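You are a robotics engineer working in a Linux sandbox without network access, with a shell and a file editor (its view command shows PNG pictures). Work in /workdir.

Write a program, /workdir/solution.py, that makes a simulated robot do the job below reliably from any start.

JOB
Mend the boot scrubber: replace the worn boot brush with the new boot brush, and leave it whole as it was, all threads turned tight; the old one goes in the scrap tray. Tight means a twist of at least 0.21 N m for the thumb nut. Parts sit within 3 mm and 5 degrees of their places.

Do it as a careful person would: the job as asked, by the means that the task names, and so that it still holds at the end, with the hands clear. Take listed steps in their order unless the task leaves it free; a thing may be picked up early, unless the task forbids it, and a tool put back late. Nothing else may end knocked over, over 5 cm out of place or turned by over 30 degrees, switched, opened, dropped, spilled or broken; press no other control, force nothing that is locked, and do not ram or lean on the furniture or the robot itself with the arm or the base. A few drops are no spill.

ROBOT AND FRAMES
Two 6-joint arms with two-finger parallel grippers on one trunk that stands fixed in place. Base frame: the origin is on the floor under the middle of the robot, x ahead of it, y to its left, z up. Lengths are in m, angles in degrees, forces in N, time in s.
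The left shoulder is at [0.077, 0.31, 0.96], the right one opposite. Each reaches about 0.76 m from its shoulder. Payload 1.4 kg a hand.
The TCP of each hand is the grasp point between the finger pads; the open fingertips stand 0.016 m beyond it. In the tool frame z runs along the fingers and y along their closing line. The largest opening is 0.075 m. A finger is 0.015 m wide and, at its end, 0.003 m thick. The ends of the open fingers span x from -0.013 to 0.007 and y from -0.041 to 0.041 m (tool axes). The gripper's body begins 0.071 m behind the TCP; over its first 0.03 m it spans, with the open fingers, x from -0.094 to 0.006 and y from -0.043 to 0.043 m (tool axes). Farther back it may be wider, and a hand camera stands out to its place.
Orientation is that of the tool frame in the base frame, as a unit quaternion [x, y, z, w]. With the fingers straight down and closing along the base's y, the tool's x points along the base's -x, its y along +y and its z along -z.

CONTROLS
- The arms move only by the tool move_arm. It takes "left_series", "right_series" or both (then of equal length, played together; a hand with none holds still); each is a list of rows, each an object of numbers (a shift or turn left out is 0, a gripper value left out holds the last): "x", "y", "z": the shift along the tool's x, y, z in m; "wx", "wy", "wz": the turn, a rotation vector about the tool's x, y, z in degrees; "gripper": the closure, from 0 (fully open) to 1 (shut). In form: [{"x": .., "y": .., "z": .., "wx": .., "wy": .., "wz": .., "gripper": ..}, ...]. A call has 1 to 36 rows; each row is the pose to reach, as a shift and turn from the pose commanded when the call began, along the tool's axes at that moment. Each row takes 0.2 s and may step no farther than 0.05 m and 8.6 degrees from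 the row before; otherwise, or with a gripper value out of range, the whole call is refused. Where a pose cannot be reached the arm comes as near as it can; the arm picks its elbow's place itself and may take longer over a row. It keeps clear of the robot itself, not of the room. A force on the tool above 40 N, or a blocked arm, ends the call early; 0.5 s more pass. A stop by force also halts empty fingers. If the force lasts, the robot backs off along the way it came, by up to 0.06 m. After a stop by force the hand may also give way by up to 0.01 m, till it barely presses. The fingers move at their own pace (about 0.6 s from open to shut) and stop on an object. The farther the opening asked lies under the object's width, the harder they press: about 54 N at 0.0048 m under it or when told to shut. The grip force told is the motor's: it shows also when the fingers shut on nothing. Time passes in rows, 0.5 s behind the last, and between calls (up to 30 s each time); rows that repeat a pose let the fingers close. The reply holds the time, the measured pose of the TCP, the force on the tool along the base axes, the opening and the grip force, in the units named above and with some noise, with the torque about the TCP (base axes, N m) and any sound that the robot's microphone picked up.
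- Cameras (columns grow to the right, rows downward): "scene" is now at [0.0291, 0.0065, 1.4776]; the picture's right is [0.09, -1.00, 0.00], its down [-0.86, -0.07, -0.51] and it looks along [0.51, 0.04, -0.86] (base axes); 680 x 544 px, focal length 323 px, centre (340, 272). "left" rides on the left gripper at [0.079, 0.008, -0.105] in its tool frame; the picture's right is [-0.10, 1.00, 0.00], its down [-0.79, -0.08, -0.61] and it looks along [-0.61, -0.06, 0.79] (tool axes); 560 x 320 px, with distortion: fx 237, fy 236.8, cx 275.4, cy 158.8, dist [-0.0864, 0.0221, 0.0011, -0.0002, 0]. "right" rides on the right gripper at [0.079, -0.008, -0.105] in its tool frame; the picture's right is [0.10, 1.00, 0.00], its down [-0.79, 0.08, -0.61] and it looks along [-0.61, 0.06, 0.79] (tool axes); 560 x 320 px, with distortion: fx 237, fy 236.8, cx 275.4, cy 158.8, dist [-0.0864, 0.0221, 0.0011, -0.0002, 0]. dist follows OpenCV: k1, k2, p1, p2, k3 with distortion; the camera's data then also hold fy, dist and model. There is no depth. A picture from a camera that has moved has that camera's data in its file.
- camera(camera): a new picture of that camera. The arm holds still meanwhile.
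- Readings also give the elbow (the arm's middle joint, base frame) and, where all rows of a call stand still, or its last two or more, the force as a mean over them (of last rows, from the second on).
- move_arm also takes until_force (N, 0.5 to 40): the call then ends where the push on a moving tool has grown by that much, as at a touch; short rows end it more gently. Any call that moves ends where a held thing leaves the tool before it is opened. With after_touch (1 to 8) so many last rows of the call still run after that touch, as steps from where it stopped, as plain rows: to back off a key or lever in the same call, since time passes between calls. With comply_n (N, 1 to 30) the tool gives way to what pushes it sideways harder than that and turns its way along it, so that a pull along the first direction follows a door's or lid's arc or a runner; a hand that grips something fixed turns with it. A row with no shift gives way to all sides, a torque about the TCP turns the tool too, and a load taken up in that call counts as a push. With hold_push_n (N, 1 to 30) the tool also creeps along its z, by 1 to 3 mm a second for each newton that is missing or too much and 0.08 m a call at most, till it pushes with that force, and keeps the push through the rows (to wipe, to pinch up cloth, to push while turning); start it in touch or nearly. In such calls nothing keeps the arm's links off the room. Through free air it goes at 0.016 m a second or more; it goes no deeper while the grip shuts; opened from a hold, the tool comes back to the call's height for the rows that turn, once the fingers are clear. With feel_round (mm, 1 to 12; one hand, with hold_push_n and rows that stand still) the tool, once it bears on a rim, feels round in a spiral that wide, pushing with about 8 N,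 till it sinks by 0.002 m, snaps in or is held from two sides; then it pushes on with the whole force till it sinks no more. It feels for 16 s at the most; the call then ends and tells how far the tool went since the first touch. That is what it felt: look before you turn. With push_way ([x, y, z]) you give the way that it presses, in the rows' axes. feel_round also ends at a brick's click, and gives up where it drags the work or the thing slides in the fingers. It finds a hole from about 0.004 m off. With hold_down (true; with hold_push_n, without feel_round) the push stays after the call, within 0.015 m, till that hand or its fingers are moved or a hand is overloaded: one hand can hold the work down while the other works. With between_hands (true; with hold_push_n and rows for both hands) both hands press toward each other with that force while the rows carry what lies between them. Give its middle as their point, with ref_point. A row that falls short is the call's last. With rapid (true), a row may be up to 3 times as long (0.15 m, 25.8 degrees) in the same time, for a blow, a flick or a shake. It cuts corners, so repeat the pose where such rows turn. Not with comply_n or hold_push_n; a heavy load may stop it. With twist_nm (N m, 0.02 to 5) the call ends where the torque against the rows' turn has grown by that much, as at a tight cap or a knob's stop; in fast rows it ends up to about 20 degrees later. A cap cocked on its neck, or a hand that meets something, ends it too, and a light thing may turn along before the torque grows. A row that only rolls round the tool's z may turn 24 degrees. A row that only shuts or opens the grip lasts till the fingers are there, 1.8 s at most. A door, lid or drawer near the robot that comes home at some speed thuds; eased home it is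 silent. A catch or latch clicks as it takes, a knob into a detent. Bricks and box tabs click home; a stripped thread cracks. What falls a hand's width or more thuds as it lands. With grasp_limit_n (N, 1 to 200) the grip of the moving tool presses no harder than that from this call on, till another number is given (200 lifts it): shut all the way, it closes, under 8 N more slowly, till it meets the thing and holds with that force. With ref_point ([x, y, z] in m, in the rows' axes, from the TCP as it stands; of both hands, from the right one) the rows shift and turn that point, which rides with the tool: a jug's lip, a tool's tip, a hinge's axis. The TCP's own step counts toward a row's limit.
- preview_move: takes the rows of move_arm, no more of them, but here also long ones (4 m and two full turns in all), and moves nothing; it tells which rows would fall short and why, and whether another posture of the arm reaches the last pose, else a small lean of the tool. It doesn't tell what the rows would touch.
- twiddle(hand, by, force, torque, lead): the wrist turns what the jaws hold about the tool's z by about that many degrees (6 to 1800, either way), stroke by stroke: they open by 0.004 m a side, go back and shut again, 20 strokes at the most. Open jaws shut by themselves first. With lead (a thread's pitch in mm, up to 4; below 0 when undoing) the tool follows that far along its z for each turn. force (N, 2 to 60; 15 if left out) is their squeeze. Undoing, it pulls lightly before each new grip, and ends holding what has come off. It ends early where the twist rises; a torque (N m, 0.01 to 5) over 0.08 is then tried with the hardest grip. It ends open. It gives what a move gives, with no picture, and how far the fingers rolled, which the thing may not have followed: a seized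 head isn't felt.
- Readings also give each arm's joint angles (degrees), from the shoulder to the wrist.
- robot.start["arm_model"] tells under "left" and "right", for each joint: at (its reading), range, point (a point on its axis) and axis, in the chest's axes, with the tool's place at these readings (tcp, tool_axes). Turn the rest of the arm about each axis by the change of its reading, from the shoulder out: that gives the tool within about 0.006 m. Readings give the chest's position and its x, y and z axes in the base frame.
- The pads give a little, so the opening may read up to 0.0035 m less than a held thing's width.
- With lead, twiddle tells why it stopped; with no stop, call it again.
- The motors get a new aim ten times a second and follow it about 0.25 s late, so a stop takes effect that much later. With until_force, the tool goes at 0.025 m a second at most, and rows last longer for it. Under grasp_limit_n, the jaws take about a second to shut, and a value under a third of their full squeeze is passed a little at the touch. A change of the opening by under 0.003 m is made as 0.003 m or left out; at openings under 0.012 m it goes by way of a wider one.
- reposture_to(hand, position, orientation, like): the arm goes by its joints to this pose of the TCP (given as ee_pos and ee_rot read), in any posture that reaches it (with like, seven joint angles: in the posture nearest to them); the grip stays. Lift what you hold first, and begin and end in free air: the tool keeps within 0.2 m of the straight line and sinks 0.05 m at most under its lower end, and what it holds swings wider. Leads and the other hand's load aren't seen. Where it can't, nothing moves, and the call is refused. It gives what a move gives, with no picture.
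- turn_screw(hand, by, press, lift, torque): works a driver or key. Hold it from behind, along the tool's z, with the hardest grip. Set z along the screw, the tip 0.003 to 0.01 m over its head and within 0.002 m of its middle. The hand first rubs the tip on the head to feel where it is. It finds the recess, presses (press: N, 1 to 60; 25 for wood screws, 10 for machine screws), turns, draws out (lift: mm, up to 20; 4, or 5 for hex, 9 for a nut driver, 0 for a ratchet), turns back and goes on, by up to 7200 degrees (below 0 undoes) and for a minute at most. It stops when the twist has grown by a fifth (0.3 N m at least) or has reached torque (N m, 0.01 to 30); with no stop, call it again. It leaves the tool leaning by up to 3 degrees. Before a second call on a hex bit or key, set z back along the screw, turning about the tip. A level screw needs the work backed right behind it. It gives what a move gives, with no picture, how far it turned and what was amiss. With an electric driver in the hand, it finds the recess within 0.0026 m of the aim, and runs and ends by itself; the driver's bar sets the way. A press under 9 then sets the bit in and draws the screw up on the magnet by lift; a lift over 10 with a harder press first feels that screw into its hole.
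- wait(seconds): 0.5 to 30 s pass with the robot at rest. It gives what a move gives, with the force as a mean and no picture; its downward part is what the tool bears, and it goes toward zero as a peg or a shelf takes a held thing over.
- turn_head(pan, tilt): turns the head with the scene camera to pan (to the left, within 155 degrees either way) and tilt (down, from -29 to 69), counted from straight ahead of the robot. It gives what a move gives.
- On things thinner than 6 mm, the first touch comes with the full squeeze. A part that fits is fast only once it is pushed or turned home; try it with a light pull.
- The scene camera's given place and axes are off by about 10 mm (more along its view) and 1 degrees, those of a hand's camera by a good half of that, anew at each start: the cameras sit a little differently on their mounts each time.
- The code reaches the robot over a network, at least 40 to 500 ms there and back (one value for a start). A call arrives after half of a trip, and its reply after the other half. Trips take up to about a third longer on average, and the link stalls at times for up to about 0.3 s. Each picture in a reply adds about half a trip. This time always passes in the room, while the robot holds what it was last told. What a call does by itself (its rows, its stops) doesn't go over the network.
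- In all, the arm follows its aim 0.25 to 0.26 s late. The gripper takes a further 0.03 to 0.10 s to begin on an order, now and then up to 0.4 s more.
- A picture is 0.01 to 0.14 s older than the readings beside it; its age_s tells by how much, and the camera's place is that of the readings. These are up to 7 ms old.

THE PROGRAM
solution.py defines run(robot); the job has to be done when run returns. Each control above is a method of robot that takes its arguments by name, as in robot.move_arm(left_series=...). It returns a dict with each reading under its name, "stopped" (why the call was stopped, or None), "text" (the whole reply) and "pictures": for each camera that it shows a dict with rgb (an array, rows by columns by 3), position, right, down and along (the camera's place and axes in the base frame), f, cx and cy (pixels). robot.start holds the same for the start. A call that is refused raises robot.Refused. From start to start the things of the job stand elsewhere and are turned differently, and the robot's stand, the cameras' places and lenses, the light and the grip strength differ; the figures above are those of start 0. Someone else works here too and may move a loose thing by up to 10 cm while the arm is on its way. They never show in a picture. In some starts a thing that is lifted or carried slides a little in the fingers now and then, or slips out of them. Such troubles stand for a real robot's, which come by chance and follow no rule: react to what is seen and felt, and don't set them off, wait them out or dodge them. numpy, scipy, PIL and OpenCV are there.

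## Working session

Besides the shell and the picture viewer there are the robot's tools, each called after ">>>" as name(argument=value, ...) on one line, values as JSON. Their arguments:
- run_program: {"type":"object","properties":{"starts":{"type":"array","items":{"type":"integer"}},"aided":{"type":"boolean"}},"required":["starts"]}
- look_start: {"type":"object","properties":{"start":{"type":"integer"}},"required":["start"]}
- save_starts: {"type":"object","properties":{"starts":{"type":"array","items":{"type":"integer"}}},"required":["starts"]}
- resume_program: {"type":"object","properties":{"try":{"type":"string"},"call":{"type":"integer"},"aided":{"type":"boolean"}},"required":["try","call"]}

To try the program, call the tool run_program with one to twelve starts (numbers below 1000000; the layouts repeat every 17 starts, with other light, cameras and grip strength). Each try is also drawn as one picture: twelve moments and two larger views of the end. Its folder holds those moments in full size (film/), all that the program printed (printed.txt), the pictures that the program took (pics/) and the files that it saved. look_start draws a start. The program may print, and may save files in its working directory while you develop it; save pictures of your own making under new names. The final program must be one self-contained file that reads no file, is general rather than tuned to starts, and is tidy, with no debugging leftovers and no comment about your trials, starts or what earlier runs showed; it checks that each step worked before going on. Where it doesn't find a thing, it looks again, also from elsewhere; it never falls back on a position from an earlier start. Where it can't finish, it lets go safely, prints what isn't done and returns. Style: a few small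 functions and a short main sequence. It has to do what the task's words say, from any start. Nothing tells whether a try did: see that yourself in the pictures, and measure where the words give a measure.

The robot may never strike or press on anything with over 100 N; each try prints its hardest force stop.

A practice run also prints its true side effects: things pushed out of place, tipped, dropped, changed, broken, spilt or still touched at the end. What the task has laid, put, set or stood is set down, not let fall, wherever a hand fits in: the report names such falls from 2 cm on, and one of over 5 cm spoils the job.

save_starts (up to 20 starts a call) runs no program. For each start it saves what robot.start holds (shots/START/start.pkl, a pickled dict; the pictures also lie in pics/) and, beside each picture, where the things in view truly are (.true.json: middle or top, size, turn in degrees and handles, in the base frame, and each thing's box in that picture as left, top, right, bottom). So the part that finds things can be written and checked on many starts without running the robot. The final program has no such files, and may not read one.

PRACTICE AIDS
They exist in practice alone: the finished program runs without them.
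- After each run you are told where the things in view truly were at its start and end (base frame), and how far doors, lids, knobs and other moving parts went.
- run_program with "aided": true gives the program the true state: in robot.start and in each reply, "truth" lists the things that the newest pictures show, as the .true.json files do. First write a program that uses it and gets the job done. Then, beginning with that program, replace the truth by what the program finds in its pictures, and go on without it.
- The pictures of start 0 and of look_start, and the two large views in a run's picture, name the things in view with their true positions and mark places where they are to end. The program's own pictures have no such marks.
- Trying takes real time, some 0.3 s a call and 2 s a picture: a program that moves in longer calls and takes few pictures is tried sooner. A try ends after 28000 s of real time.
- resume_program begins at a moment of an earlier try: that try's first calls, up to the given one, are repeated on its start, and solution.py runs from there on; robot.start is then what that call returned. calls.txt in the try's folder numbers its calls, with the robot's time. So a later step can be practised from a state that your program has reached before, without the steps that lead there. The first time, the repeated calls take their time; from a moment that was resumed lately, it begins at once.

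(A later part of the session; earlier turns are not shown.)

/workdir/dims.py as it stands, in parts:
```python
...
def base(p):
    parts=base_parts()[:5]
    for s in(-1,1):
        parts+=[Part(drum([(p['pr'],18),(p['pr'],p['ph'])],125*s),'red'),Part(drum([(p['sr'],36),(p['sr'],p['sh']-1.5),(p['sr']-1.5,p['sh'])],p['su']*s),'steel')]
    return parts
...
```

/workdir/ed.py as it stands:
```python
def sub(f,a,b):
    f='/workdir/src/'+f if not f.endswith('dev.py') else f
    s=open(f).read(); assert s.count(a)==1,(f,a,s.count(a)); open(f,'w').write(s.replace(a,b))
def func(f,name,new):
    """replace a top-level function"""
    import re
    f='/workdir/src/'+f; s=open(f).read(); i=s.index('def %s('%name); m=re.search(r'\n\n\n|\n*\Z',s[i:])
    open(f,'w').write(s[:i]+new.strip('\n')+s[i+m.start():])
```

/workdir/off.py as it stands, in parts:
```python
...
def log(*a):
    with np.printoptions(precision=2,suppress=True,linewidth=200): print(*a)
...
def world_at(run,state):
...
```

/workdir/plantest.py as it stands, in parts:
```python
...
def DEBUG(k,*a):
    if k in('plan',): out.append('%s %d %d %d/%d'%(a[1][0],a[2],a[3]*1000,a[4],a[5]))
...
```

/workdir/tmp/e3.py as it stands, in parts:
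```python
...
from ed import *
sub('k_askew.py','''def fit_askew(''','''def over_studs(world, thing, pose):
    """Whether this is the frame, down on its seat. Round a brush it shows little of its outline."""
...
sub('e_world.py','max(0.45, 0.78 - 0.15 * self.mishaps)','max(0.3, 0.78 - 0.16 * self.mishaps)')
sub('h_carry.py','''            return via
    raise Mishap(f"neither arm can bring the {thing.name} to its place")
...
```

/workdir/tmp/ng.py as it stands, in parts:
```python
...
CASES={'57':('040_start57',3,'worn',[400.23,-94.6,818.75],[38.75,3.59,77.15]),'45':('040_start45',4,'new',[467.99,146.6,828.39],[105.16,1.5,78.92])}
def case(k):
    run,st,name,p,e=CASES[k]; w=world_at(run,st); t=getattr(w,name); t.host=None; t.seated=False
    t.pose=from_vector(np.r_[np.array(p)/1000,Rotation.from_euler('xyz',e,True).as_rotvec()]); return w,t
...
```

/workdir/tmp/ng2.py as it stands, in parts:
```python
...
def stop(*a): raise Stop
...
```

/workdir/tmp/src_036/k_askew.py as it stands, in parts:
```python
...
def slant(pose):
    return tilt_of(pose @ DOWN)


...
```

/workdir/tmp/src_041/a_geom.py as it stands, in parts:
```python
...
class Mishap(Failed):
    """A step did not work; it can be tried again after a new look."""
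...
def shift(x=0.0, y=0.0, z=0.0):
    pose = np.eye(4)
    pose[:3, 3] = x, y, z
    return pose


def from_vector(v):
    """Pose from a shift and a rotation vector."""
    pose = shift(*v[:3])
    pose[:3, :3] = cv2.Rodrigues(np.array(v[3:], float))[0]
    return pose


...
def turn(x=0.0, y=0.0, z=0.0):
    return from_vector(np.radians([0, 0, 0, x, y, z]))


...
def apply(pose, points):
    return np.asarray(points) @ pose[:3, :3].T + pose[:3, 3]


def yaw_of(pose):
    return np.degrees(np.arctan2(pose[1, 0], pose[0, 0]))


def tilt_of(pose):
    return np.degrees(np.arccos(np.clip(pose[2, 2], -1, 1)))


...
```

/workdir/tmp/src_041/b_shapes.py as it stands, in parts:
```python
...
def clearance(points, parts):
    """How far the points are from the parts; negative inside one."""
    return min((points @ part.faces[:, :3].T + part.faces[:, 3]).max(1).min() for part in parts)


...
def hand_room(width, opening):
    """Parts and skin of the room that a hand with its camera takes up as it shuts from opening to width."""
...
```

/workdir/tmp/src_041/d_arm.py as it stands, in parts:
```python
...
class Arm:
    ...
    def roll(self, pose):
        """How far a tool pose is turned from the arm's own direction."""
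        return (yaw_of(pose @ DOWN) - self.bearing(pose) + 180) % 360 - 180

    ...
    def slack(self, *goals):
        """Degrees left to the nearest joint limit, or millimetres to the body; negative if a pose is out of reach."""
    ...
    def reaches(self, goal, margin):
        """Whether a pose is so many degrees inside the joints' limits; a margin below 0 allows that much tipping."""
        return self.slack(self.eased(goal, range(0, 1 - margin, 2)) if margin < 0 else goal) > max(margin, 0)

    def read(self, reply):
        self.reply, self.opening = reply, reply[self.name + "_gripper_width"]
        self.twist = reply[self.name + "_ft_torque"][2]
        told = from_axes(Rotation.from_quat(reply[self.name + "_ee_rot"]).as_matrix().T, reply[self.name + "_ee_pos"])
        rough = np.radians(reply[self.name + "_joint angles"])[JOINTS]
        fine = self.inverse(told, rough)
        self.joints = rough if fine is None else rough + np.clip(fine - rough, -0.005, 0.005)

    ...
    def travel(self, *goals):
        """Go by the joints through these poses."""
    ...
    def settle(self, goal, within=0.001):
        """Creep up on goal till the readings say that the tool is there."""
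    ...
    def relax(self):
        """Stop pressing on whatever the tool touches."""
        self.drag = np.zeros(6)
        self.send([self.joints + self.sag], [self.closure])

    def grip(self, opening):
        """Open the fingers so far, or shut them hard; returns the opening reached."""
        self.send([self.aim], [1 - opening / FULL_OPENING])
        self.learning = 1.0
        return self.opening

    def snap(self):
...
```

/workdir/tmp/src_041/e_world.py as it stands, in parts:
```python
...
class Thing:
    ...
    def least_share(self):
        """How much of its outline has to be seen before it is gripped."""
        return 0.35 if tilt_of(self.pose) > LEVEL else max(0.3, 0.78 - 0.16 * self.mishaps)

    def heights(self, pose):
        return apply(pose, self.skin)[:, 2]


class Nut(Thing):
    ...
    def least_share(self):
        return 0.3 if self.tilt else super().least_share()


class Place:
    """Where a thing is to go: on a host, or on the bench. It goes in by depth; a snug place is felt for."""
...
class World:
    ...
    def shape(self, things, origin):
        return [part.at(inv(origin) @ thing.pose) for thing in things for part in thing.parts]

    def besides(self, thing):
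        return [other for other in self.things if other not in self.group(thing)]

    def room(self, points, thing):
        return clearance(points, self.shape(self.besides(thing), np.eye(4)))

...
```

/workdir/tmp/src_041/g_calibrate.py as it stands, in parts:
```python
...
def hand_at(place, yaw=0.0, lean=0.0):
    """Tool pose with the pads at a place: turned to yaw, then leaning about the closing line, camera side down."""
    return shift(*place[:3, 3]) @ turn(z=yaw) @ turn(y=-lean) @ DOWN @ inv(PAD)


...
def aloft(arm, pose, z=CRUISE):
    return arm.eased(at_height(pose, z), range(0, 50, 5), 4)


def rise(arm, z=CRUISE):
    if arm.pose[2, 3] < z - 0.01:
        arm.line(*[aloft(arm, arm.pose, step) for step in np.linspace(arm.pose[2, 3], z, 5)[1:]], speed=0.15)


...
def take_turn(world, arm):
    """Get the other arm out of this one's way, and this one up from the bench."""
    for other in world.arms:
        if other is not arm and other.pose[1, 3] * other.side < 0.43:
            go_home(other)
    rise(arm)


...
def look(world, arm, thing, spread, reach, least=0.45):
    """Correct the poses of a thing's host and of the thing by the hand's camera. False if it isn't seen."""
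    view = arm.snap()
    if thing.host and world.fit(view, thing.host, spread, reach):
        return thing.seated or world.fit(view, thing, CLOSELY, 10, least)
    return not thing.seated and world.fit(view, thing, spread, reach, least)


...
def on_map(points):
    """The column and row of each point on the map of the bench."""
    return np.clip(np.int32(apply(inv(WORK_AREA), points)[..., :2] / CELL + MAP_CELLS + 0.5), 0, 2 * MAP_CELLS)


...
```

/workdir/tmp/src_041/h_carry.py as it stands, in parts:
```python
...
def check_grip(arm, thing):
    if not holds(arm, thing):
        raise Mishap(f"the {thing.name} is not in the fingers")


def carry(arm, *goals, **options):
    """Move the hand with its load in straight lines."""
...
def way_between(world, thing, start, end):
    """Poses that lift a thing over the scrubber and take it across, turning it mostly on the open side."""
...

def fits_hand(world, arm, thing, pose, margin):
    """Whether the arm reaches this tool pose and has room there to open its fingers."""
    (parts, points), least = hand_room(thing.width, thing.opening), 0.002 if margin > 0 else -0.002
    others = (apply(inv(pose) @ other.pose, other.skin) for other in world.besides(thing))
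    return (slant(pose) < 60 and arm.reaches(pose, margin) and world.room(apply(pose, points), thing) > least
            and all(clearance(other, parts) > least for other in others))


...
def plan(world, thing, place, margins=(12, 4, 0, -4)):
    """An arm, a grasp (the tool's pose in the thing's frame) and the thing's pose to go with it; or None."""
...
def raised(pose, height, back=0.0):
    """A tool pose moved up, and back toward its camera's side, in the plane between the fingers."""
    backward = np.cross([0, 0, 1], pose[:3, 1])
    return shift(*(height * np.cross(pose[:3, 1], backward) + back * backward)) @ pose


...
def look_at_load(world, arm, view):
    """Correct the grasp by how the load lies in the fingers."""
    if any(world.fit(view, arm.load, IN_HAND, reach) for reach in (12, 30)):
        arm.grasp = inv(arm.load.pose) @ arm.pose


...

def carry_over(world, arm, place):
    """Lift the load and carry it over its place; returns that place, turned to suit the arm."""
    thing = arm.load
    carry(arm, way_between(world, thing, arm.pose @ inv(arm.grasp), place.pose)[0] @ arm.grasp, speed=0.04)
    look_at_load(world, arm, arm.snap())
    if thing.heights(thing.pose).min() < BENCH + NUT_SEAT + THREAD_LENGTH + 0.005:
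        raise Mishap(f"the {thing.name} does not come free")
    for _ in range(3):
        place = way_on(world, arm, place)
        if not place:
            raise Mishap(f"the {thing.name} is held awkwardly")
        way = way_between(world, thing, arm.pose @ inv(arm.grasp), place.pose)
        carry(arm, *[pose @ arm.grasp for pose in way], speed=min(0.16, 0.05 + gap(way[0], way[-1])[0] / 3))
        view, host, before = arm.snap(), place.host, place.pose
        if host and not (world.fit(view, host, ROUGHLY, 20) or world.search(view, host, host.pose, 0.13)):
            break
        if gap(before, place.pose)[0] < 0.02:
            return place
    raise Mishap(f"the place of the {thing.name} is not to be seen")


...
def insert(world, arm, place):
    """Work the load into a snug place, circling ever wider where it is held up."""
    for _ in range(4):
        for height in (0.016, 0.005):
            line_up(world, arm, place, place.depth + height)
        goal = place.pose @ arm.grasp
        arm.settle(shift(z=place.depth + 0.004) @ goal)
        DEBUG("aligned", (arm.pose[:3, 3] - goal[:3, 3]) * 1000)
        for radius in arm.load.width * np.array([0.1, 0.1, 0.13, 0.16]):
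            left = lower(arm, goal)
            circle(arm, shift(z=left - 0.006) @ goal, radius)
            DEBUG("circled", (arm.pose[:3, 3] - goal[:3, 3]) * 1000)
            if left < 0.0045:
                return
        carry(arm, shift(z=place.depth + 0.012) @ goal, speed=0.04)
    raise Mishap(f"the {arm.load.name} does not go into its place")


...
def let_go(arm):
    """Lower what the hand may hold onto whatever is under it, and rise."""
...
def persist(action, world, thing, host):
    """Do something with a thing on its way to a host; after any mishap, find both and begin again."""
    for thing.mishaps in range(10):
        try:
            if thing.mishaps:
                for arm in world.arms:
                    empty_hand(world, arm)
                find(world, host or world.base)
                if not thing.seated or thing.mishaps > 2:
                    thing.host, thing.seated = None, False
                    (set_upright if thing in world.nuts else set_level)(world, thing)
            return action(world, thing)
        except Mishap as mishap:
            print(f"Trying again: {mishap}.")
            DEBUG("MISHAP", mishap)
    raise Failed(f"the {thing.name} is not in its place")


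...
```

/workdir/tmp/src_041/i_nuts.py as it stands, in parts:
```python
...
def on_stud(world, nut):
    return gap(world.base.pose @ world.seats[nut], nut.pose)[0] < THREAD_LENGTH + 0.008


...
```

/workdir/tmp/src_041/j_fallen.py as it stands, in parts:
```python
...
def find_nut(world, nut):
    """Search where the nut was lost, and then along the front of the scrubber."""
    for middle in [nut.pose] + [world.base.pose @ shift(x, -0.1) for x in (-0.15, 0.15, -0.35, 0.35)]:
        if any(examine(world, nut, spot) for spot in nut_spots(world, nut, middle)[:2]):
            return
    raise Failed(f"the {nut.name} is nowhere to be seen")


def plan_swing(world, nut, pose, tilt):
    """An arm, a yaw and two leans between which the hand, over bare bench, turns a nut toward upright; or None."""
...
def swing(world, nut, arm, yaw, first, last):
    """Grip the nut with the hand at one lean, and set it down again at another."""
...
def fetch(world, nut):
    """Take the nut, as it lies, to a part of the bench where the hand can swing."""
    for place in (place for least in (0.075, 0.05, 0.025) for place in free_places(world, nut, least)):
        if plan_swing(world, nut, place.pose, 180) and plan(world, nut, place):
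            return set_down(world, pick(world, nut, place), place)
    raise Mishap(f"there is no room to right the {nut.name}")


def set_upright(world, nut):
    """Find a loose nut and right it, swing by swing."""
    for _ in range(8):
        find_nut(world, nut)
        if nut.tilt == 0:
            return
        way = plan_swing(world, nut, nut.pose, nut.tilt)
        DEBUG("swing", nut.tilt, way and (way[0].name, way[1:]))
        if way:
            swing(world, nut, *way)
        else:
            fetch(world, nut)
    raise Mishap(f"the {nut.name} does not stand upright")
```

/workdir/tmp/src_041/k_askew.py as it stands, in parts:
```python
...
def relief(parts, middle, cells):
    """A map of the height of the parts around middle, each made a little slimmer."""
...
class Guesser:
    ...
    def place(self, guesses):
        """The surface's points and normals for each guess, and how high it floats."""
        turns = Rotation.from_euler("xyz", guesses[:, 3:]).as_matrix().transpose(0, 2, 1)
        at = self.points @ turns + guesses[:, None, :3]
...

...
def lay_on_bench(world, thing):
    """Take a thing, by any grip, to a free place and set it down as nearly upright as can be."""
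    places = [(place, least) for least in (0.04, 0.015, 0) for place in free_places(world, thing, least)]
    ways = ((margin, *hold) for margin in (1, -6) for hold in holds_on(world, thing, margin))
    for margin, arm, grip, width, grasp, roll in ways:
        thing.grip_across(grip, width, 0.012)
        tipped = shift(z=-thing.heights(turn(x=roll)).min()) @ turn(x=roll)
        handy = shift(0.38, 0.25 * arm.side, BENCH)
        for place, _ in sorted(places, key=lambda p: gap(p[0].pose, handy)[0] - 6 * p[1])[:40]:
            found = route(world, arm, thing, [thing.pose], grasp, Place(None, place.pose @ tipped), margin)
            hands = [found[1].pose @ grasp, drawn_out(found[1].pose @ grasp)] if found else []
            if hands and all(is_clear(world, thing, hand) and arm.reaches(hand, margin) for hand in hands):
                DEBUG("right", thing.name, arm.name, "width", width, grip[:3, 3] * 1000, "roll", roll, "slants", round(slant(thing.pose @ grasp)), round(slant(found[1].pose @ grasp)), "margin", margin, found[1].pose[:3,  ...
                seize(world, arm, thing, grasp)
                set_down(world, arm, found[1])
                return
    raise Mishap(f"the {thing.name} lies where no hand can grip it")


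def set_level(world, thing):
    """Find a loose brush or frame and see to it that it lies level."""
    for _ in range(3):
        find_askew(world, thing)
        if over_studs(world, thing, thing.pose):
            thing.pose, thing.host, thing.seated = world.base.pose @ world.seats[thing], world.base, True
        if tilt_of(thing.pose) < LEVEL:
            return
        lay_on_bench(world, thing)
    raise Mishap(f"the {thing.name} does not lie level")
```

View /workdir/tmp/m.png

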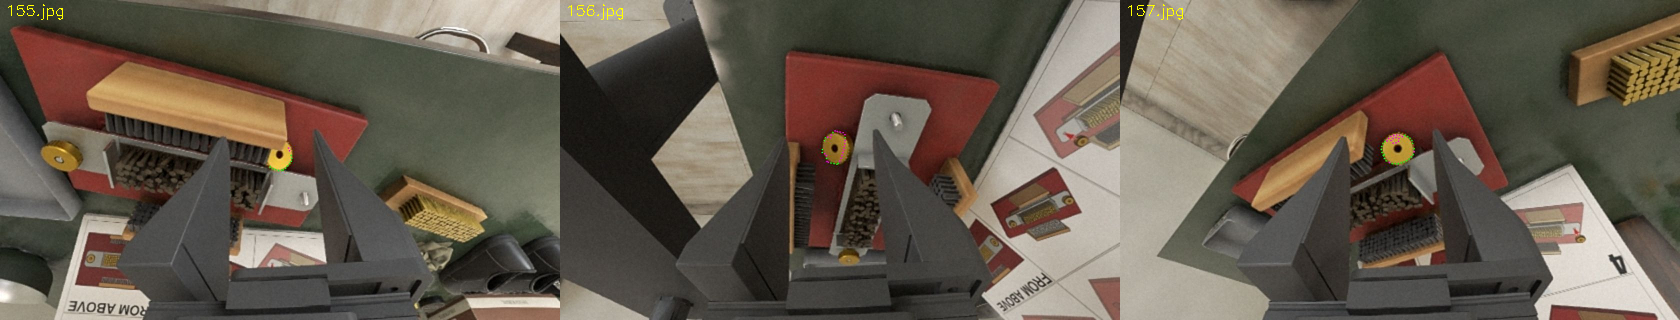

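```bash
cd /workdir && cat > src/l_nudge.py <<'EOF'
# ---------------------------------------------------------------- a thing that no grip fits

SHUT = 0.0, 0.0  # the width and opening of fingers that push


def is_hooked(world, thing):
    """Whether a thing reaches so far under another that lifting it would lift that too."""
    return min(world.room(apply(shift(z=up) @ thing.pose, thing.skin), thing) for up in (0.02, 0.035, 0.05)) < -0.008


def slides(world, thing):
    """Straight ways (direction and length) on which a thing can slide into the open; the best first."""
    points, ways, ground = apply(thing.pose, thing.skin), [], world.bare.copy()
    for known in (world.base, thing):
        cv2.fillConvexPoly(ground, cv2.convexHull(on_map(apply(known.pose, known.skin))), 1)
    ground = cv2.morphologyEx(ground, cv2.MORPH_CLOSE, np.ones((21, 21)))
    for angle in range(0, 360, 15):
        way, stops = turn(z=yaw_of(world.base.pose) + angle)[:3, 0], []
        for length in np.arange(0.01, 0.25, 0.01):
            moved, (x, y) = points + length * way, on_map(points + (length + 0.03) * way).T
            if world.room(moved + [0, 0, 0.006], thing) < -0.003 or not ground[y, x].all():
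                break
            around = world.room(moved * [1, 1, 0] + [0, 0, BENCH + 0.045], thing)
            stops.append((length - 10 * min(around, 0.022), length, way))
        ways += sorted(stops[3:], key=lambda stop: stop[0])[:1]
    return [(way, length) for _, length, way in sorted(ways, key=lambda stop: stop[0])]


def pushers(world, thing, way, length):
    """Yields arms with tool poses just behind the thing, from which the shut fingers can push it that way."""
    points, parts = apply(thing.pose, thing.skin), hand_room(*SHUT)[0]
    heading, levels = np.degrees(np.arctan2(way[1], way[0])), np.arange(points[:, 2].min() + 0.0115, points[:, 2].max(), 0.007)
    for z, lean, yaw, arm in product(levels, (0, 20, -20, 35), (90, -90, 0, 180, 45, -45, 135, -135), world.arms):
        middle = hand_at(shift(*points.mean(0)[:2], z), heading + yaw, lean)
        line = [shift(*way * s) @ middle for s in np.arange(-thing.size - 0.03, thing.size, 0.003)]
        free = [min(clearance(apply(inv(raised(pose, up)), points), parts) for up in (0, 0.02)) > 0.004
                for pose in line if arm.roll(middle) ** 2 < 135 ** 2]
        for start in (pose for pose, here, ahead in zip(line, free, free[1:]) if here and not ahead):
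            path = [raised(start, 0.03)] + [shift(*way * s) @ start for s in np.linspace(0, length, 8)]
            if all(fits_hand(world, arm, thing, pose, 1, SHUT) for pose in path):
                yield arm, start


def nudge(world, thing):
    """Push a thing into the open with the shut fingers."""
    for way, length in slides(world, thing):
        for arm, start in pushers(world, thing, way, length):
            DEBUG("nudge", thing.name, arm.name, (inv(world.base.pose) @ thing.pose)[:3, 3] * 1000, (inv(world.base.pose)[:3, :3] @ way) * length * 1000, "roll", round(arm.roll(start)), "slant", round(slant(start)), (start - thing.pose)[:3, 3] * 1000)
            take_turn(world, arm)
            arm.grip(FULL_OPENING)
            arm.travel(aloft(arm, raised(start, 0.1), max(CRUISE, thing.heights(thing.pose).max() + 0.05)))
            before = thing.pose
            look(world, arm, thing, RESTING, 16, thing.least_share())
            start = shift(*(thing.pose - before)[:3, 3]) @ start
            arm.grip(0)
            arm.settle(raised(start, 0.04), 0.0015)
            arm.line(start, shift(*way * length) @ start, speed=0.03, touching=True)
            thing.pose = shift(*way * length) @ thing.pose
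            arm.relax()
            rise(arm)
            arm.grip(FULL_OPENING)
            return
    raise Mishap(f"the {thing.name} lies where no hand can get at it")


EOF
cat > tmp/e4.py <<'EOF'
import sys; sys.path.insert(0,'.')
from ed import *
sub('h_carry.py','''def fits_hand(world, arm, thing, pose, margin):
    """Whether the arm reaches this tool pose and has room there to open its fingers."""
    (parts, points), least = hand_room(thing.width, thing.opening), 0.002 if margin > 0 else -0.002
''','''def fits_hand(world, arm, thing, pose, margin, widths=None):
    """Whether the arm reaches this tool pose and has room there for its fingers, from shut on the thing to open."""
    parts, points = hand_room(*widths or (thing.width, thing.opening))
    least = 0.002 if margin > 0 else -0.002
''')
sub('h_carry.py','''def carry_over(world, arm, place):
    """Lift the load and carry it over its place; returns that place, turned to suit the arm."""
    thing = arm.load
    carry(arm, way_between(world, thing, arm.pose @ inv(arm.grasp), place.pose)[0] @ arm.grasp, speed=0.04)
    look_at_load(world, arm, arm.snap())
    if thing.heights(thing.pose).min() < BENCH + NUT_SEAT + THREAD_LENGTH + 0.005:
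        raise Mishap(f"the {thing.name} does not come free")
''','''def lift(world, arm, place):
    """Lift the load for its way to a place. If it is held back, it is put down again where it was."""
    thing = arm.load
    with suppress(Mishap):
        carry(arm, way_between(world, thing, arm.pose @ inv(arm.grasp), place.pose)[0] @ arm.grasp, speed=0.04)
        look_at_load(world, arm, arm.snap())
        if thing.heights(thing.pose).min() > BENCH + NUT_SEAT + THREAD_LENGTH + 0.005:
            return
    check_grip(arm, thing)
    let_go(arm)
    raise Mishap(f"the {thing.name} does not come free")


def carry_over(world, arm, place):
    """Lift the load and carry it over its place; returns that place, turned to suit the arm."""
    thing = arm.load
    lift(world, arm, place)
''')
func('j_fallen.py','set_upright','''
def set_upright(world, nut):
    """Find a loose nut and right it, swing by swing."""
    for _ in range(8):
        find_nut(world, nut)
        handy = plan(world, nut, Place(None, nut.pose))
        if nut.tilt == 0 and (handy or on_stud(world, nut)):
            return
        way = nut.tilt and plan_swing(world, nut, nut.pose, nut.tilt)
        DEBUG("swing", nut.tilt, way and (way[0].name, way[1:]), bool(handy))
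        if way:
            swing(world, nut, *way)
        else:
            (fetch if handy else nudge)(world, nut)
    raise Mishap(f"the {nut.name} does not stand upright")
''')
sub('j_fallen.py','''    raise Mishap(f"there is no room to right the {nut.name}")''','''    return nudge(world, nut)''')
sub('k_askew.py','''    raise Mishap(f"the {thing.name} lies where no hand can grip it")''','''    nudge(world, thing)''')
sub('k_askew.py','''        if tilt_of(thing.pose) < LEVEL:
            return
        lay_on_bench(world, thing)
''','''        if is_hooked(world, thing):
            nudge(world, thing)
        elif tilt_of(thing.pose) > LEVEL:
            lay_on_bench(world, thing)
        else:
            return
''')
sub('k_askew.py','''    for _ in range(3):
        find_askew''','''    for _ in range(4):
        find_askew''')
EOF
python tmp/e4.py; grep -h "^askew" runs/041_start45/dbg.txt | tail -1;  grep -h "^askew" runs/041_start79/dbg.txt | sed -n '12,16p'; ls runs/041_start77 runs/041_start79
```

```text
askew new brush [(0.79, 38), (0.79, 38), (0.79, 37)] [442.24 155.65 813.72] [ -36.32  -12.59 -100.42]
askew scraper frame [(0.39, 87), (0.38, 87), (0.38, 87)] [459.35 -15.92 831.41] [-87.41   3.23 -83.95]
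askew scraper frame [(0.39, 63), (0.37, 140), (0.35, 122)] [477.   -19.39 830.72] [-63.01   2.02 -85.51]
askew scraper frame [(1.1, 16), (0.53, 123), (0.51, 123)] [476.51 -10.82 807.7 ] [-15.96   0.94 -86.01]
askew scraper frame [(0.31, 39), (0.3, 139), (0.26, 13)] [641.81 181.   806.32] [ -38.88   -1.16 -124.47]
askew scraper frame [(0.18, 15), (0.18, 130), (0.18, 167)] [274.17 120.31 814.16] [ -15.02   -0.22 -114.17]
runs/041_start77:
calls.txt
dbg.txt
film
film.png
fits
moves.pkl
pics
printed.txt
solution.py
start.pkl
state_0.pkl

runs/041_start79:
calls.txt
dbg.txt
film
film.png
fits
moves.pkl
pics
printed.txt
solution.py
start.pkl
state_0.pkl
state_1.pkl
state_2.pkl
state_3.pkl
state_4.pkl
state_5.pkl
state_6.pkl
```

```bash
cd /workdir && cat > tmp/tr.py <<'EOF'
import glob,re,collections,numpy as np
D=collections.defaultdict(list)
for f in glob.glob('runs/0[34]*/dbg.txt'):
    for l in open(f):
        if l.startswith('trail'): p=l.split(); D[p[2]].append((float(p[3]),f[5:16]))
for k,v in D.items(): a=np.array([x[0] for x in v]); print(k,len(a),np.percentile(a,[50,90,99]).round(1),sorted(v)[-9:])
EOF
python tmp/tr.py
cat >> tmp/ng.py <<'EOF'
CASES.update({'45b':('041_start45',4,'new',[442.24,155.65,813.72],[-36.32,-12.59,-100.42]),'79':('041_start79',5,'frame',[476.51,-10.82,807.7],[-15.96,0.94,-86.01])})
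EOF
cat > tmp/ng3.py <<'EOF'
from ng import *
class Stop(Exception): pass
def stop(*a): raise Stop
off.take_turn=stop; S=[]; off.DEBUG=lambda k,*a: S.append(a) if k=='nudge' else None
def attempt(k,w,t):
    t0=time.time()
    try: nudge(w,t)
    except Stop: log(k,round(time.time()-t0),is_hooked(w,t),*S[-1])
    except Mishap: log(k,round(time.time()-t0),is_hooked(w,t),'NONE',[(inv(w.base.pose)[:3,:3]@a*b*1000)[:2].round().tolist() for a,b in slides(w,t)])
if __name__=='__main__':
    w=world_at('041_start77',0); t=w.nuts[0]; t.host=None; t.seated=False; t.tip(47); t.pose=shift(.3892,.0322,.798)@turn(z=140); attempt('77',w,t)
    for k in ('57','45','45b','79'): attempt(k,*case(k))
EOF
python tmp/ng3.py
```

```text
brush 354 [ 5.5 10.3 36.1] [(22.3, '040_start41'), (24.4, '040_start55'), (25.4, '040_start48'), (32.2, '040_start55'), (34.2, '037_start1/'), (38.3, '037_start1/'), (43.5, '037_start1/'), (48.3, '035_start1/'), (50.1, '035_start2/')]
nut 157 [3.8 5.1 8. ] [(5.9, '040_start42'), (6.0, '035_start5/'), (6.3, '040_start64'), (6.4, '035_start7/'), (6.4, '037_start9/'), (6.5, '041_start77'), (6.9, '040_start39'), (9.3, '035_start1/'), (22.5, '035_start1/')]
frame 308 [ 9.9 19.1 61.2] [(51.3, '041_start79'), (56.0, '035_start6/'), (56.5, '035_start6/'), (58.3, '035_start6/'), (58.8, '035_start6/'), (61.4, '035_start6/'), (61.7, '035_start6/'), (61.9, '035_start6/'), (63.0, '035_start6/')]
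77 3 False left nut left [-76.96 -45.12  18.05] [40.  0. -0.] roll -67 slant 35 [ 8.3  40.82 16.62]
57 1 False worn brush right [133.47  22.21  37.63] [-34.64 -20.     0.18] roll -42 slant 0 [ 37.74 -72.66  -1.87]
45 2 False new brush left [-151.46   54.71   49.14] [-42.43  42.43   0.22] roll 84 slant 0 [-57.93 -92.16  -5.39]
45b 7 False new brush left [-162.48   29.84   33.91] [-25.   43.3   0. ] roll 46 slant 20 [78.05 46.84  4.17]
79 0 True NONE []
```

```bash
cd /workdir && cat > tmp/hk.py <<'EOF'
import sys,re,glob; sys.path.insert(0,'/workdir')
from off import *
n=0
for f in sorted(glob.glob('runs/03[57]*/dbg.txt')+glob.glob('runs/04*/dbg.txt')):
    run=f.split('/')[1]; L=open(f).read().split('\n'); step=0; last=None
    for i,l in enumerate(L):
        if l.startswith('===== '): step=int(l[6:8]); w=None
        if l.startswith('askew') and ' level ' not in l and ')] [' in l:
            sc=eval(l[l.index('['):l.index(']')+1])[0][0]
            if sc<.68: continue
            p,e=[np.array(x.split(),float) for x in re.findall(r'\[([-\d. ]+)\]',l)]
            if last is not None and norm(p-last)<4: continue
            last=p; w=w or world_at(run,step-1); t=next(t for t in w.things if t.name==' '.join(l.split()[1:3])); t.host=None
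            t.pose=from_vector(np.r_[p/1000,Rotation.from_euler('xyz',e,True).as_rotvec()]); n+=1
            r=min(w.room(apply(shift(z=up)@t.pose,t.skin),t) for up in (.02,.035,.05))
            nxt=[x[:40] for x in L[i+1:i+60] if x.startswith(('MISHAP','trail','askew'))][:2]
            if r<-.004: log(run,t.name,round(r*1000),round(tilt_of(t.pose)),(inv(w.base.pose)@t.pose)[:3,3]*1000,nxt)
print(n)
EOF
python tmp/hk.py
```

```text
Traceback (most recent call last):
  File "/workdir/tmp/hk.py", line 11, in <module>
    p,e=[np.array(x.split(),float) for x in re.findall(r'\[([-\d. ]+)\]',l)]
    ^^^
ValueError: not enough values to unpack (expected 2, got 1)
```

```bash
cd /workdir && sed -i "s/            p,e=\[np.array(x.split(),float) for x in re.findall(r'\\\\\[(\[-\\\\d. \]+)\\\\\]',l)\]/            Q=re.findall(r'\\\\[([-+e\\\\d. ]+)\\\\]',l)\n            if len(Q)<2: continue\n            p,e=[np.array(x.split(),float) for x in Q]/" tmp/hk.py && sed -n 10,14p tmp/hk.py && python tmp/hk.py
```

```text
            if sc<.68: continue
            Q=re.findall(r'\[([-+e\d. ]+)\]',l)
            if len(Q)<2: continue
            p,e=[np.array(x.split(),float) for x in Q]
            if last is not None and norm(p-last)<4: continue
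037_start1 scraper frame -11 32 [-148.29  -35.14   33.54] ['MISHAP the left hand met something']
037_start1 worn brush -5 10 [107.36  39.98  23.65] ['trail worn brush 38.3', 'MISHAP the worn brush met something']
037_start1 worn brush -7 2 [110.71  43.98  25.69] ['trail worn brush 5.7', 'trail worn brush 3.2']
037_start10 worn brush -5 122 [ 85.03 -22.72  56.41] ['trail worn brush 10.6', 'trail worn brush 6.9']
037_start14 scraper frame -10 48 [-90.39  21.22  41.07] ['trail scraper frame 10.9', 'trail scraper frame 4.0']
037_start2 scraper frame -8 48 [-25.1  -26.5   40.79] ['trail scraper frame 17.0', 'trail scraper frame 16.1']
037_start3 scraper frame -12 22 [-145.3   -36.21   28.47] ['trail scraper frame 23.8', 'MISHAP the scraper frame does not come f']
037_start3 scraper frame -12 2 [-177.63  -49.24   33.22] ['trail scraper frame 13.2', 'MISHAP the scraper frame is not in the f']
037_start3 scraper frame -12 2 [-182.09  -58.25   32.33] ['trail scraper frame 10.8', 'MISHAP the scraper frame is not in the f']
037_start3 scraper frame -11 4 [-185.14  -66.99   31.22] ['trail scraper frame 16.3', 'MISHAP the scraper frame is not in the f']
037_start3 scraper frame -11 3 [-175.76  -64.95   36.53] ['trail scraper frame 15.4', 'MISHAP the scraper frame is not in the f']
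037_start3 scraper frame -11 2 [-182.42  -74.74   33.66] ['trail scraper frame 11.6', 'MISHAP the scraper frame is not in the f']
037_start3 scraper frame -12 177 [-187.54  -78.33   34.89] ['trail scraper frame 10.2', 'trail scraper frame 10.1']
037_start6 scraper frame -6 48 [-39.46 -22.89  43.4 ] ['trail scraper frame 16.4', 'trail scraper frame 16.5']
040_start36 scraper frame -5 58 [-41.13 -24.73  44.18] ['MISHAP the scraper frame is not where it']
040_start39 scraper frame -9 48 [-42.71 -26.75  40.73] ['trail scraper frame 15.0', 'trail scraper frame 16.2']
040_start39 worn brush -7 9 [93.73 46.23 23.56] ['trail worn brush 6.3', 'trail worn brush 4.7']
040_start39 scraper frame -4 58 [-37.94 -24.03  44.29] ['trail scraper frame 16.7', 'trail scraper frame 10.3']
040_start45 scraper frame -6 48 [-62.56 -21.29  41.44] ['trail scraper frame 19.9', 'trail scraper frame 9.7']
040_start48 scraper frame -12 48 [-48.71  38.38  37.83] ['trail scraper frame 11.3', 'trail scraper frame 7.0']
040_start48 scraper frame -12 12 [-181.31   49.61   19.3 ] ['trail scraper frame 17.8', 'trail scraper frame 9.6']
040_start55 scraper frame -9 47 [-29.34 -27.5   41.56] ['trail scraper frame 14.3', 'trail scraper frame 5.3']
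040_start55 scraper frame -5 58 [-62.89 -22.74  43.73] ['trail scraper frame 15.9', 'trail scraper frame 9.8']
040_start63 scraper frame -6 48 [-20.31 -28.11  42.17] ['trail scraper frame 17.3', 'trail scraper frame 17.9']
041_start45 scraper frame -7 49 [-60.22 -20.94  41.52] ['trail scraper frame 17.6', 'trail scraper frame 15.8']
041_start57 worn brush -12 14 [134.94  33.4   27.91] ['trail worn brush 4.7', 'trail worn brush 2.3']
041_start57 scraper frame -4 58 [-103.16  -23.64   43.05] ['trail scraper frame 16.8', 'trail scraper frame 18.0']
041_start63 scraper frame -5 48 [-18.33 -27.51  42.08] ['trail scraper frame 11.9', 'trail scraper frame 9.3']
041_start63 scraper frame -5 41 [-113.24  -29.35   43.15] ['trail scraper frame 12.3', 'trail scraper frame 7.4']
041_start79 scraper frame -7 41 [-120.33  -21.92   40.74] ['trail scraper frame 10.3', 'trail scraper frame 7.5']
041_start79 scraper frame -12 16 [ 1.31 50.76 27.57] ['trail scraper frame 51.3', 'MISHAP the scraper frame met something']
124
```

```bash
cd /workdir && cat > tmp/tr2.py <<'EOF'
import glob
for f in sorted(glob.glob('runs/0[34]*/dbg.txt')):
    L=open(f).read().split('\n')
    for i,l in enumerate(L):
        if l.startswith('====='): step=l[6:8]; k=0
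        if l.startswith('trail'):
            k+=1
            if 19<float(l.split()[3])<35: print(f[5:16],step,k,l,L[i-1][:50])
EOF
python tmp/tr2.py
```

```text
035_start1/ 2  6 trail right nut 22.5   t430.3 r n 7 [ 264.85 -346.59  866.53] F [ 1.6 -
035_start5/ 6  2 trail scraper frame 21.9   t1050.1 r n 9 [390.61  68.21 900.11] F [ 2.1  2.
035_start6/ 3  7 trail scraper frame 34.9   t600.4 r n 5 [382.04 153.53 883.05] F [ 2.1 -0.8
035_start6/ 3  8 trail scraper frame 32.1   t670.8 r n 8 [379.32 151.85 890.8 ] F [ 0.1 -7.3
035_start6/ 3  9 trail scraper frame 30.5   t676.3 r n 4 [379.82 151.95 892.08] F [ 1.9 -1.2
035_start7/ 3  2 trail scraper frame 20.2   t517.5 l n 9 [412.88 258.1  879.36] F [-0.4  1.5
037_start1/ 3  2 trail scraper frame 23.6   t473.6 l n 11 [266.84 268.81 881.6 ] F [  2.   -
037_start1/ 3  3 trail scraper frame 19.7   t477.1 l n 13 [278.25 503.31 878.16] F [-3.1 -5.
037_start1/ 4  3 trail worn brush 34.2   t645.2 l n 6 [347.68 -22.31 950.62] F [-4.6  5.8
037_start2/ 6  4 trail scraper frame 21.5   t900.6 l n 11 [426.61 672.47 865.16] F [-6.  -4.
037_start3/ 6  2 trail scraper frame 23.8   t894.2 l n 9 [393.08 196.5  870.8 ] F [ 0.2  0.1
040_start39 6  1 trail scraper frame 19.1   t840.0 l n 11 [396.31 655.24 867.94] F [-6.5 -6.
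040_start41 4  4 trail worn brush 22.3   t602.5 r n 11 [335.96 267.71 866.59] F [ 4.2  9.
040_start45 3  2 trail scraper frame 19.9   t524.4 r n 9 [388.38 129.58 894.6 ] F [ 0.4 -0.2
040_start48 5  3 trail new brush 25.4   t794.3 r n 8 [351.03  46.17 889.96] F [ 0.8  1.2
040_start55 4  4 trail worn brush 32.2   t710.6 r n 11 [378.09 242.16 866.42] F [-3.8 -5.
040_start55 4  7 trail worn brush 24.4   t788.5 r n 11 [377.27 236.34 870.56] F [ 1.3  2.
040_start64 6  3 trail scraper frame 26.0   t1206.5 l n 12 [476.59 559.49 860.3 ] F [ 0.2 -0
040_start64 6  6 trail scraper frame 19.3   t1263.8 l n 12 [450.38 621.78 867.8 ] F [ 8.1  6
041_start79 6  9 trail scraper frame 24.3   t1429.1 l n 7 [456.23 -85.98 892.51] F [  8.6  -
041_start79 6  11 trail scraper frame 26.8   t1588.9 l n 10 [371.13 402.78 884.6 ] F [ -1.6  
041_start79 6  14 trail scraper frame 20.6   t1737.3 l n 9 [396.37 749.4  894.79] F [ 0.5 -0.
041_start80 6  2 trail scraper frame 20.1   t992.6 l n 9 [390.71 223.4  893.52] F [ 0.2 -0.2
041_start80 6  3 trail scraper frame 19.1   t996.7 l n 15 [362.11 495.26 886.38] F [-2.  -0.
```

```bash
cd /workdir && cat > tmp/e5.py <<'EOF'
import sys; sys.path.insert(0,'.')
from ed import *
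func('h_carry.py','lift','''
def lift(world, arm, place):
    """Lift the load for its way to a place. What the scrubber holds back is put down again."""
    thing = arm.load
    try:
        carry(arm, way_between(world, thing, arm.pose @ inv(arm.grasp), place.pose)[0] @ arm.grasp, speed=0.04)
        look_at_load(world, arm, arm.snap())
        if thing.heights(thing.pose).min() < BENCH + NUT_SEAT + THREAD_LENGTH + 0.005:
            raise Mishap(f"the {thing.name} does not come free")
    except Mishap:
        if gap(thing.pose, world.base.pose)[0] < 0.22:
            let_go(arm)
        raise
''')
sub('k_askew.py','''        if is_hooked(world, thing):
            nudge(world, thing)
        elif tilt_of(thing.pose) > LEVEL:
            lay_on_bench(world, thing)
        else:
            return
''','''        if tilt_of(thing.pose) < LEVEL:
            return
        lay_on_bench(world, thing)
''')
s=open('src/l_nudge.py').read(); i=s.index('def is_hooked'); j=s.index('def slides'); open('src/l_nudge.py','w').write(s[:i]+s[j:])
EOF
python tmp/e5.py; sed -i 's/is_hooked(w,t),//' tmp/ng3.py; cat > tmp/ng4.py <<'EOF'
from ng3 import *
w=world_at('041_start77',0); t=w.nuts[0]; t.host=None; t.seated=False; t.tip(47); t.pose=shift(.3892,.0322,.798)@turn(z=140)
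log(w.room(apply(t.pose,t.skin)+[0,0,.006],t), t.heights(t.pose).max())
for a,b in slides(w,t): log((inv(w.base.pose)[:3,:3]@a*b*1000)[:2].round(), len(list(pushers(w,t,a,b))))
EOF
python tmp/ng4.py
```

```text
0.0005467234993269399 0.8150000000000001
[-28. -28.] 0
[-43. -25.] 0
[-30. -52.] 0
[-77. -21.] 0
[-100.   -0.] 0
[-106.   28.] 0
[-18. -68.] 0
[40.  0.] 1
[ 39. -10.] 0
```

```bash
cd /workdir && cat >> tmp/ng4.py <<'EOF'
way,length=slides(w,t)[4]; points=apply(t.pose,t.skin); heading=np.degrees(np.arctan2(way[1],way[0])); arm=w.arms[1]
parts,hp=hand_room(0.,0.)
for z in (.0115,.0185,.0255,.0325):
  for s in (-.03,-.027,-.024,0,.05):
    H=shift(*way*s)@hand_at(shift(*points.mean(0)[:2],.798+z),heading,0)
    log(z,s,round(clearance(apply(inv(H),points),parts)*1000,1),round(arm.slack(H)),[(o.name[:5],round(clearance(apply(H,hp),w.shape([o],np.eye(4)))*1000,1),round(clearance(apply(inv(H)@o.pose,o.skin),parts)*1000,1)) for o in (w.base,w.frame,w.worn)])
EOF
python tmp/ng4.py | tail -20
```

```text
0.0115 -0.03 -1.9 25 [('scrub', np.float64(-0.2), np.float64(-1.1)), ('scrap', np.float64(6.5), np.float64(5.8)), ('worn ', np.float64(11.0), np.float64(12.5))]
0.0115 -0.027 -1.9 25 [('scrub', np.float64(-0.2), np.float64(-1.1)), ('scrap', np.float64(6.5), np.float64(5.8)), ('worn ', np.float64(11.0), np.float64(12.5))]
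0.0115 -0.024 -2.6 24 [('scrub', np.float64(-0.2), np.float64(-1.1)), ('scrap', np.float64(6.5), np.float64(5.8)), ('worn ', np.float64(11.0), np.float64(12.5))]
0.0115 0 -2.6 18 [('scrub', np.float64(4.2), np.float64(5.1)), ('scrap', np.float64(5.3), np.float64(5.8)), ('worn ', np.float64(11.0), np.float64(12.5))]
0.0115 0.05 24.7 -90 [('scrub', np.float64(4.3), np.float64(5.0)), ('scrap', np.float64(6.5), np.float64(7.6)), ('worn ', np.float64(25.7), np.float64(22.1))]
0.0185 -0.03 -0.5 24 [('scrub', np.float64(0.9), np.float64(0.6)), ('scrap', np.float64(7.6), np.float64(7.5)), ('worn ', np.float64(12.3), np.float64(14.2))]
0.0185 -0.027 -1.7 23 [('scrub', np.float64(0.9), np.float64(0.6)), ('scrap', np.float64(7.6), np.float64(7.5)), ('worn ', np.float64(12.3), np.float64(14.2))]
0.0185 -0.024 -1.7 23 [('scrub', np.float64(0.9), np.float64(0.6)), ('scrap', np.float64(7.6), np.float64(7.5)), ('worn ', np.float64(12.3), np.float64(14.2))]
0.0185 0 -1.7 17 [('scrub', np.float64(5.1), np.float64(5.1)), ('scrap', np.float64(6.4), np.float64(7.5)), ('worn ', np.float64(12.3), np.float64(14.2))]
0.0185 0.05 24.7 -90 [('scrub', np.float64(11.3), np.float64(11.0)), ('scrap', np.float64(7.7), np.float64(9.2)), ('worn ', np.float64(26.5), np.float64(22.1))]
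0.0255 -0.03 4.3 23 [('scrub', np.float64(2.0), np.float64(2.2)), ('scrap', np.float64(8.2), np.float64(9.1)), ('worn ', np.float64(14.0), np.float64(15.9))]
0.0255 -0.027 2.1 22 [('scrub', np.float64(2.0), np.float64(2.2)), ('scrap', np.float64(9.1), np.float64(9.1)), ('worn ', np.float64(14.0), np.float64(15.9))]
0.0255 -0.024 2.2 22 [('scrub', np.float64(2.0), np.float64(2.2)), ('scrap', np.float64(9.1), np.float64(9.1)), ('worn ', np.float64(14.0), np.float64(15.9))]
0.0255 0 1.9 15 [('scrub', np.float64(5.1), np.float64(5.1)), ('scrap', np.float64(7.6), np.float64(9.2)), ('worn ', np.float64(14.0), np.float64(15.9))]
0.0255 0.05 24.7 -90 [('scrub', np.float64(17.1), np.float64(17.9)), ('scrap', np.float64(9.7), np.float64(10.9)), ('worn ', np.float64(27.0), np.float64(22.4))]
0.0325 -0.03 9.1 21 [('scrub', np.float64(3.8), np.float64(3.9)), ('scrap', np.float64(9.1), np.float64(10.8)), ('worn ', np.float64(15.4), np.float64(17.5))]
0.0325 -0.027 8.4 21 [('scrub', np.float64(3.8), np.float64(3.9)), ('scrap', np.float64(9.1), np.float64(10.8)), ('worn ', np.float64(15.4), np.float64(17.5))]
0.0325 -0.024 8.6 20 [('scrub', np.float64(3.8), np.float64(3.9)), ('scrap', np.float64(9.1), np.float64(10.8)), ('worn ', np.float64(15.4), np.float64(17.5))]
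0.0325 0 8.4 14 [('scrub', np.float64(5.1), np.float64(5.1)), ('scrap', np.float64(9.7), np.float64(10.9)), ('worn ', np.float64(15.4), np.float64(17.5))]
0.0325 0.05 24.7 -90 [('scrub', np.float64(22.7), np.float64(24.8)), ('scrap', np.float64(11.0), np.float64(12.6)), ('worn ', np.float64(29.1), np.float64(22.4))]
```

```bash
cd /workdir && cat > src/l_nudge.py <<'EOF'
# ---------------------------------------------------------------- a thing that no grip fits

SHUT = 0.0, 0.0  # the width and opening of fingers that push


def slides(world, thing):
    """Straight, free moves over known ground that take a thing away from its neighbours; the best first."""
    def openness(move):
        x, y = np.int32((points + move - thing.pose[:3, 3])[:, :2] / CELL + 120.5).T
        return np.minimum(space[y, x], 0.03).mean() - norm(move) / 12

    def is_free(move):
        x, y = on_map(points + move * (1 + 0.03 / norm(move))).T
        return ground[y, x].all() and world.room(points + move + [0, 0, 0.006], thing) > -0.003

    points, ground = apply(thing.pose, thing.skin), world.bare.copy()
    for known in (world.base, thing):
        cv2.fillConvexPoly(ground, cv2.convexHull(on_map(apply(known.pose, known.skin))), 1)
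    ground = cv2.morphologyEx(ground, cv2.MORPH_CLOSE, np.ones((21, 21)))
    low = relief(world.shape(world.besides(thing), np.eye(4)), thing.pose, 120) < BENCH + 0.028
    space = cv2.distanceTransform(np.uint8(low), cv2.DIST_L2, 5) * CELL
    moves = [length * turn(z=yaw_of(world.base.pose) + angle)[:3, 0]
             for length, angle in product((0.04, 0.07, 0.11), range(0, 360, 15))]
    return sorted((move for move in moves if openness(move) > openness(0 * move) - 0.002
                   and all(is_free(move * t) for t in np.linspace(0.1, 1, 10))), key=openness, reverse=True)


def pushers(world, thing, move):
    """Yields arms with tool poses just behind a thing, from which the shut fingers would push it along move."""
    points, parts = apply(thing.pose, thing.skin), hand_room(*SHUT)[0]
    course = shift(*points.mean(0)[:2]) @ turn(z=np.degrees(np.arctan2(move[1], move[0])))
    levels = np.arange(points[:, 2].min() + 0.0115, points[:, 2].max(), 0.007)
    points = np.vstack([points, points - [0, 0, 0.02]])  # the fingers also have to get down there
    for z, aside, lean, yaw, arm in product(levels, (0, 0.004, -0.004), (0, 25), range(0, 360, 45), world.arms):
        middle = hand_at(course @ shift(0, aside, z), yaw_of(course) + yaw, lean)
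        if arm.reaches(middle, -4):
            line = (shift(*course[:3, 0] * -back) @ middle for back in np.arange(0.01, 0.25, 0.003))
            yield arm, next(pose for pose in line if clearance(apply(inv(pose), points), parts) > 0.004)


def push(world, arm, thing, start, move):
    """Look at the thing, bring the shut fingers down behind it, and push."""
    take_turn(world, arm)
    arm.grip(FULL_OPENING)
    arm.travel(aloft(arm, start, max(CRUISE, thing.heights(thing.pose).max() + 0.05)))
    before = thing.pose
    look(world, arm, thing, RESTING, 16, thing.least_share())
    start = shift(*(thing.pose - before)[:3, 3]) @ start
    arm.grip(0)
    for height in (0.04, 0.015):
        arm.settle(shift(z=height) @ start, 0.0015)
    arm.line(start, shift(*move) @ start, speed=0.03, touching=True)
    thing.pose = shift(*move) @ thing.pose
    arm.relax()
    rise(arm)
    arm.grip(FULL_OPENING)


def nudge(world, thing):
    """Push a thing into the open."""
    for margin, move in product((1, -4), slides(world, thing)):
        for arm, start in pushers(world, thing, move):
            path = [shift(*move * t) @ start for t in np.linspace(0, 1, 8)] + [shift(z=0.03) @ start]
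            if all(fits_hand(world, arm, thing, pose, margin, SHUT) for pose in path):
                DEBUG("nudge", thing.name, arm.name, margin, (inv(world.base.pose) @ thing.pose)[:3, 3] * 1000, (inv(world.base.pose)[:3, :3] @ move) * 1000, "roll", round(arm.roll(start)), "slant", round(slant(start)), (start - thing.pose)[:3, 3] * 1000)
                return push(world, arm, thing, start, move)
    raise Mishap(f"the {thing.name} lies where no hand can get at it")


EOF
sed -i 's/\[(inv(w.base.pose)\[:3,:3\]@a\*b\*1000)\[:2\].round().tolist() for a,b in slides(w,t)\]/[(inv(w.base.pose)[:3,:3]@a*1000)[:2].round().tolist() for a in slides(w,t)]/' tmp/ng3.py; python tmp/ng3.py
cat > tmp/ng5.py <<'EOF'
from ng3 import *
rng=np.random.default_rng(int(sys.argv[1]))
for run in ('041_start77','040_start42','040_start52','040_start48'):
    w=world_at(run,0); t=w.nuts[int(rng.integers(2))]; t.host=None; t.seated=False; sx=np.sign(w.seats[t][0,3]); n=0
    while n<7:
        t.tip(int(rng.choice([0,47,47,90,180]))); t.pose=w.base.pose@shift(sx*rng.uniform(.03,.13),-rng.uniform(.04,.075),PLATE_TOP)@turn(z=rng.uniform(0,360))
        if w.room(apply(t.pose,t.skin)+[0,0,.004],t)<0: continue
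        if plan(w,t,Place(None,t.pose)): print('.',end=''); continue
        n+=1; attempt('%s %d %s'%(run[4:],t.tilt,((inv(w.base.pose)@t.pose)[:2,3]*1000).round()),w,t)
EOF
timeout 500 python tmp/ng5.py 1 | cut -c1-190
```

```text
77 14 left nut right -4 [-76.96 -45.12  18.05] [-67.61 -18.12   0.01] roll 52 slant 0 [ -1.08 -45.65  19.5 ]
57 0 NONE []
45 0 NONE []
45b 8 new brush left 1 [-162.48   29.84   33.91] [-20.    34.64   0.  ] roll 65 slant 0 [-65.54 -45.03  19.5 ]
79 0 NONE []
```

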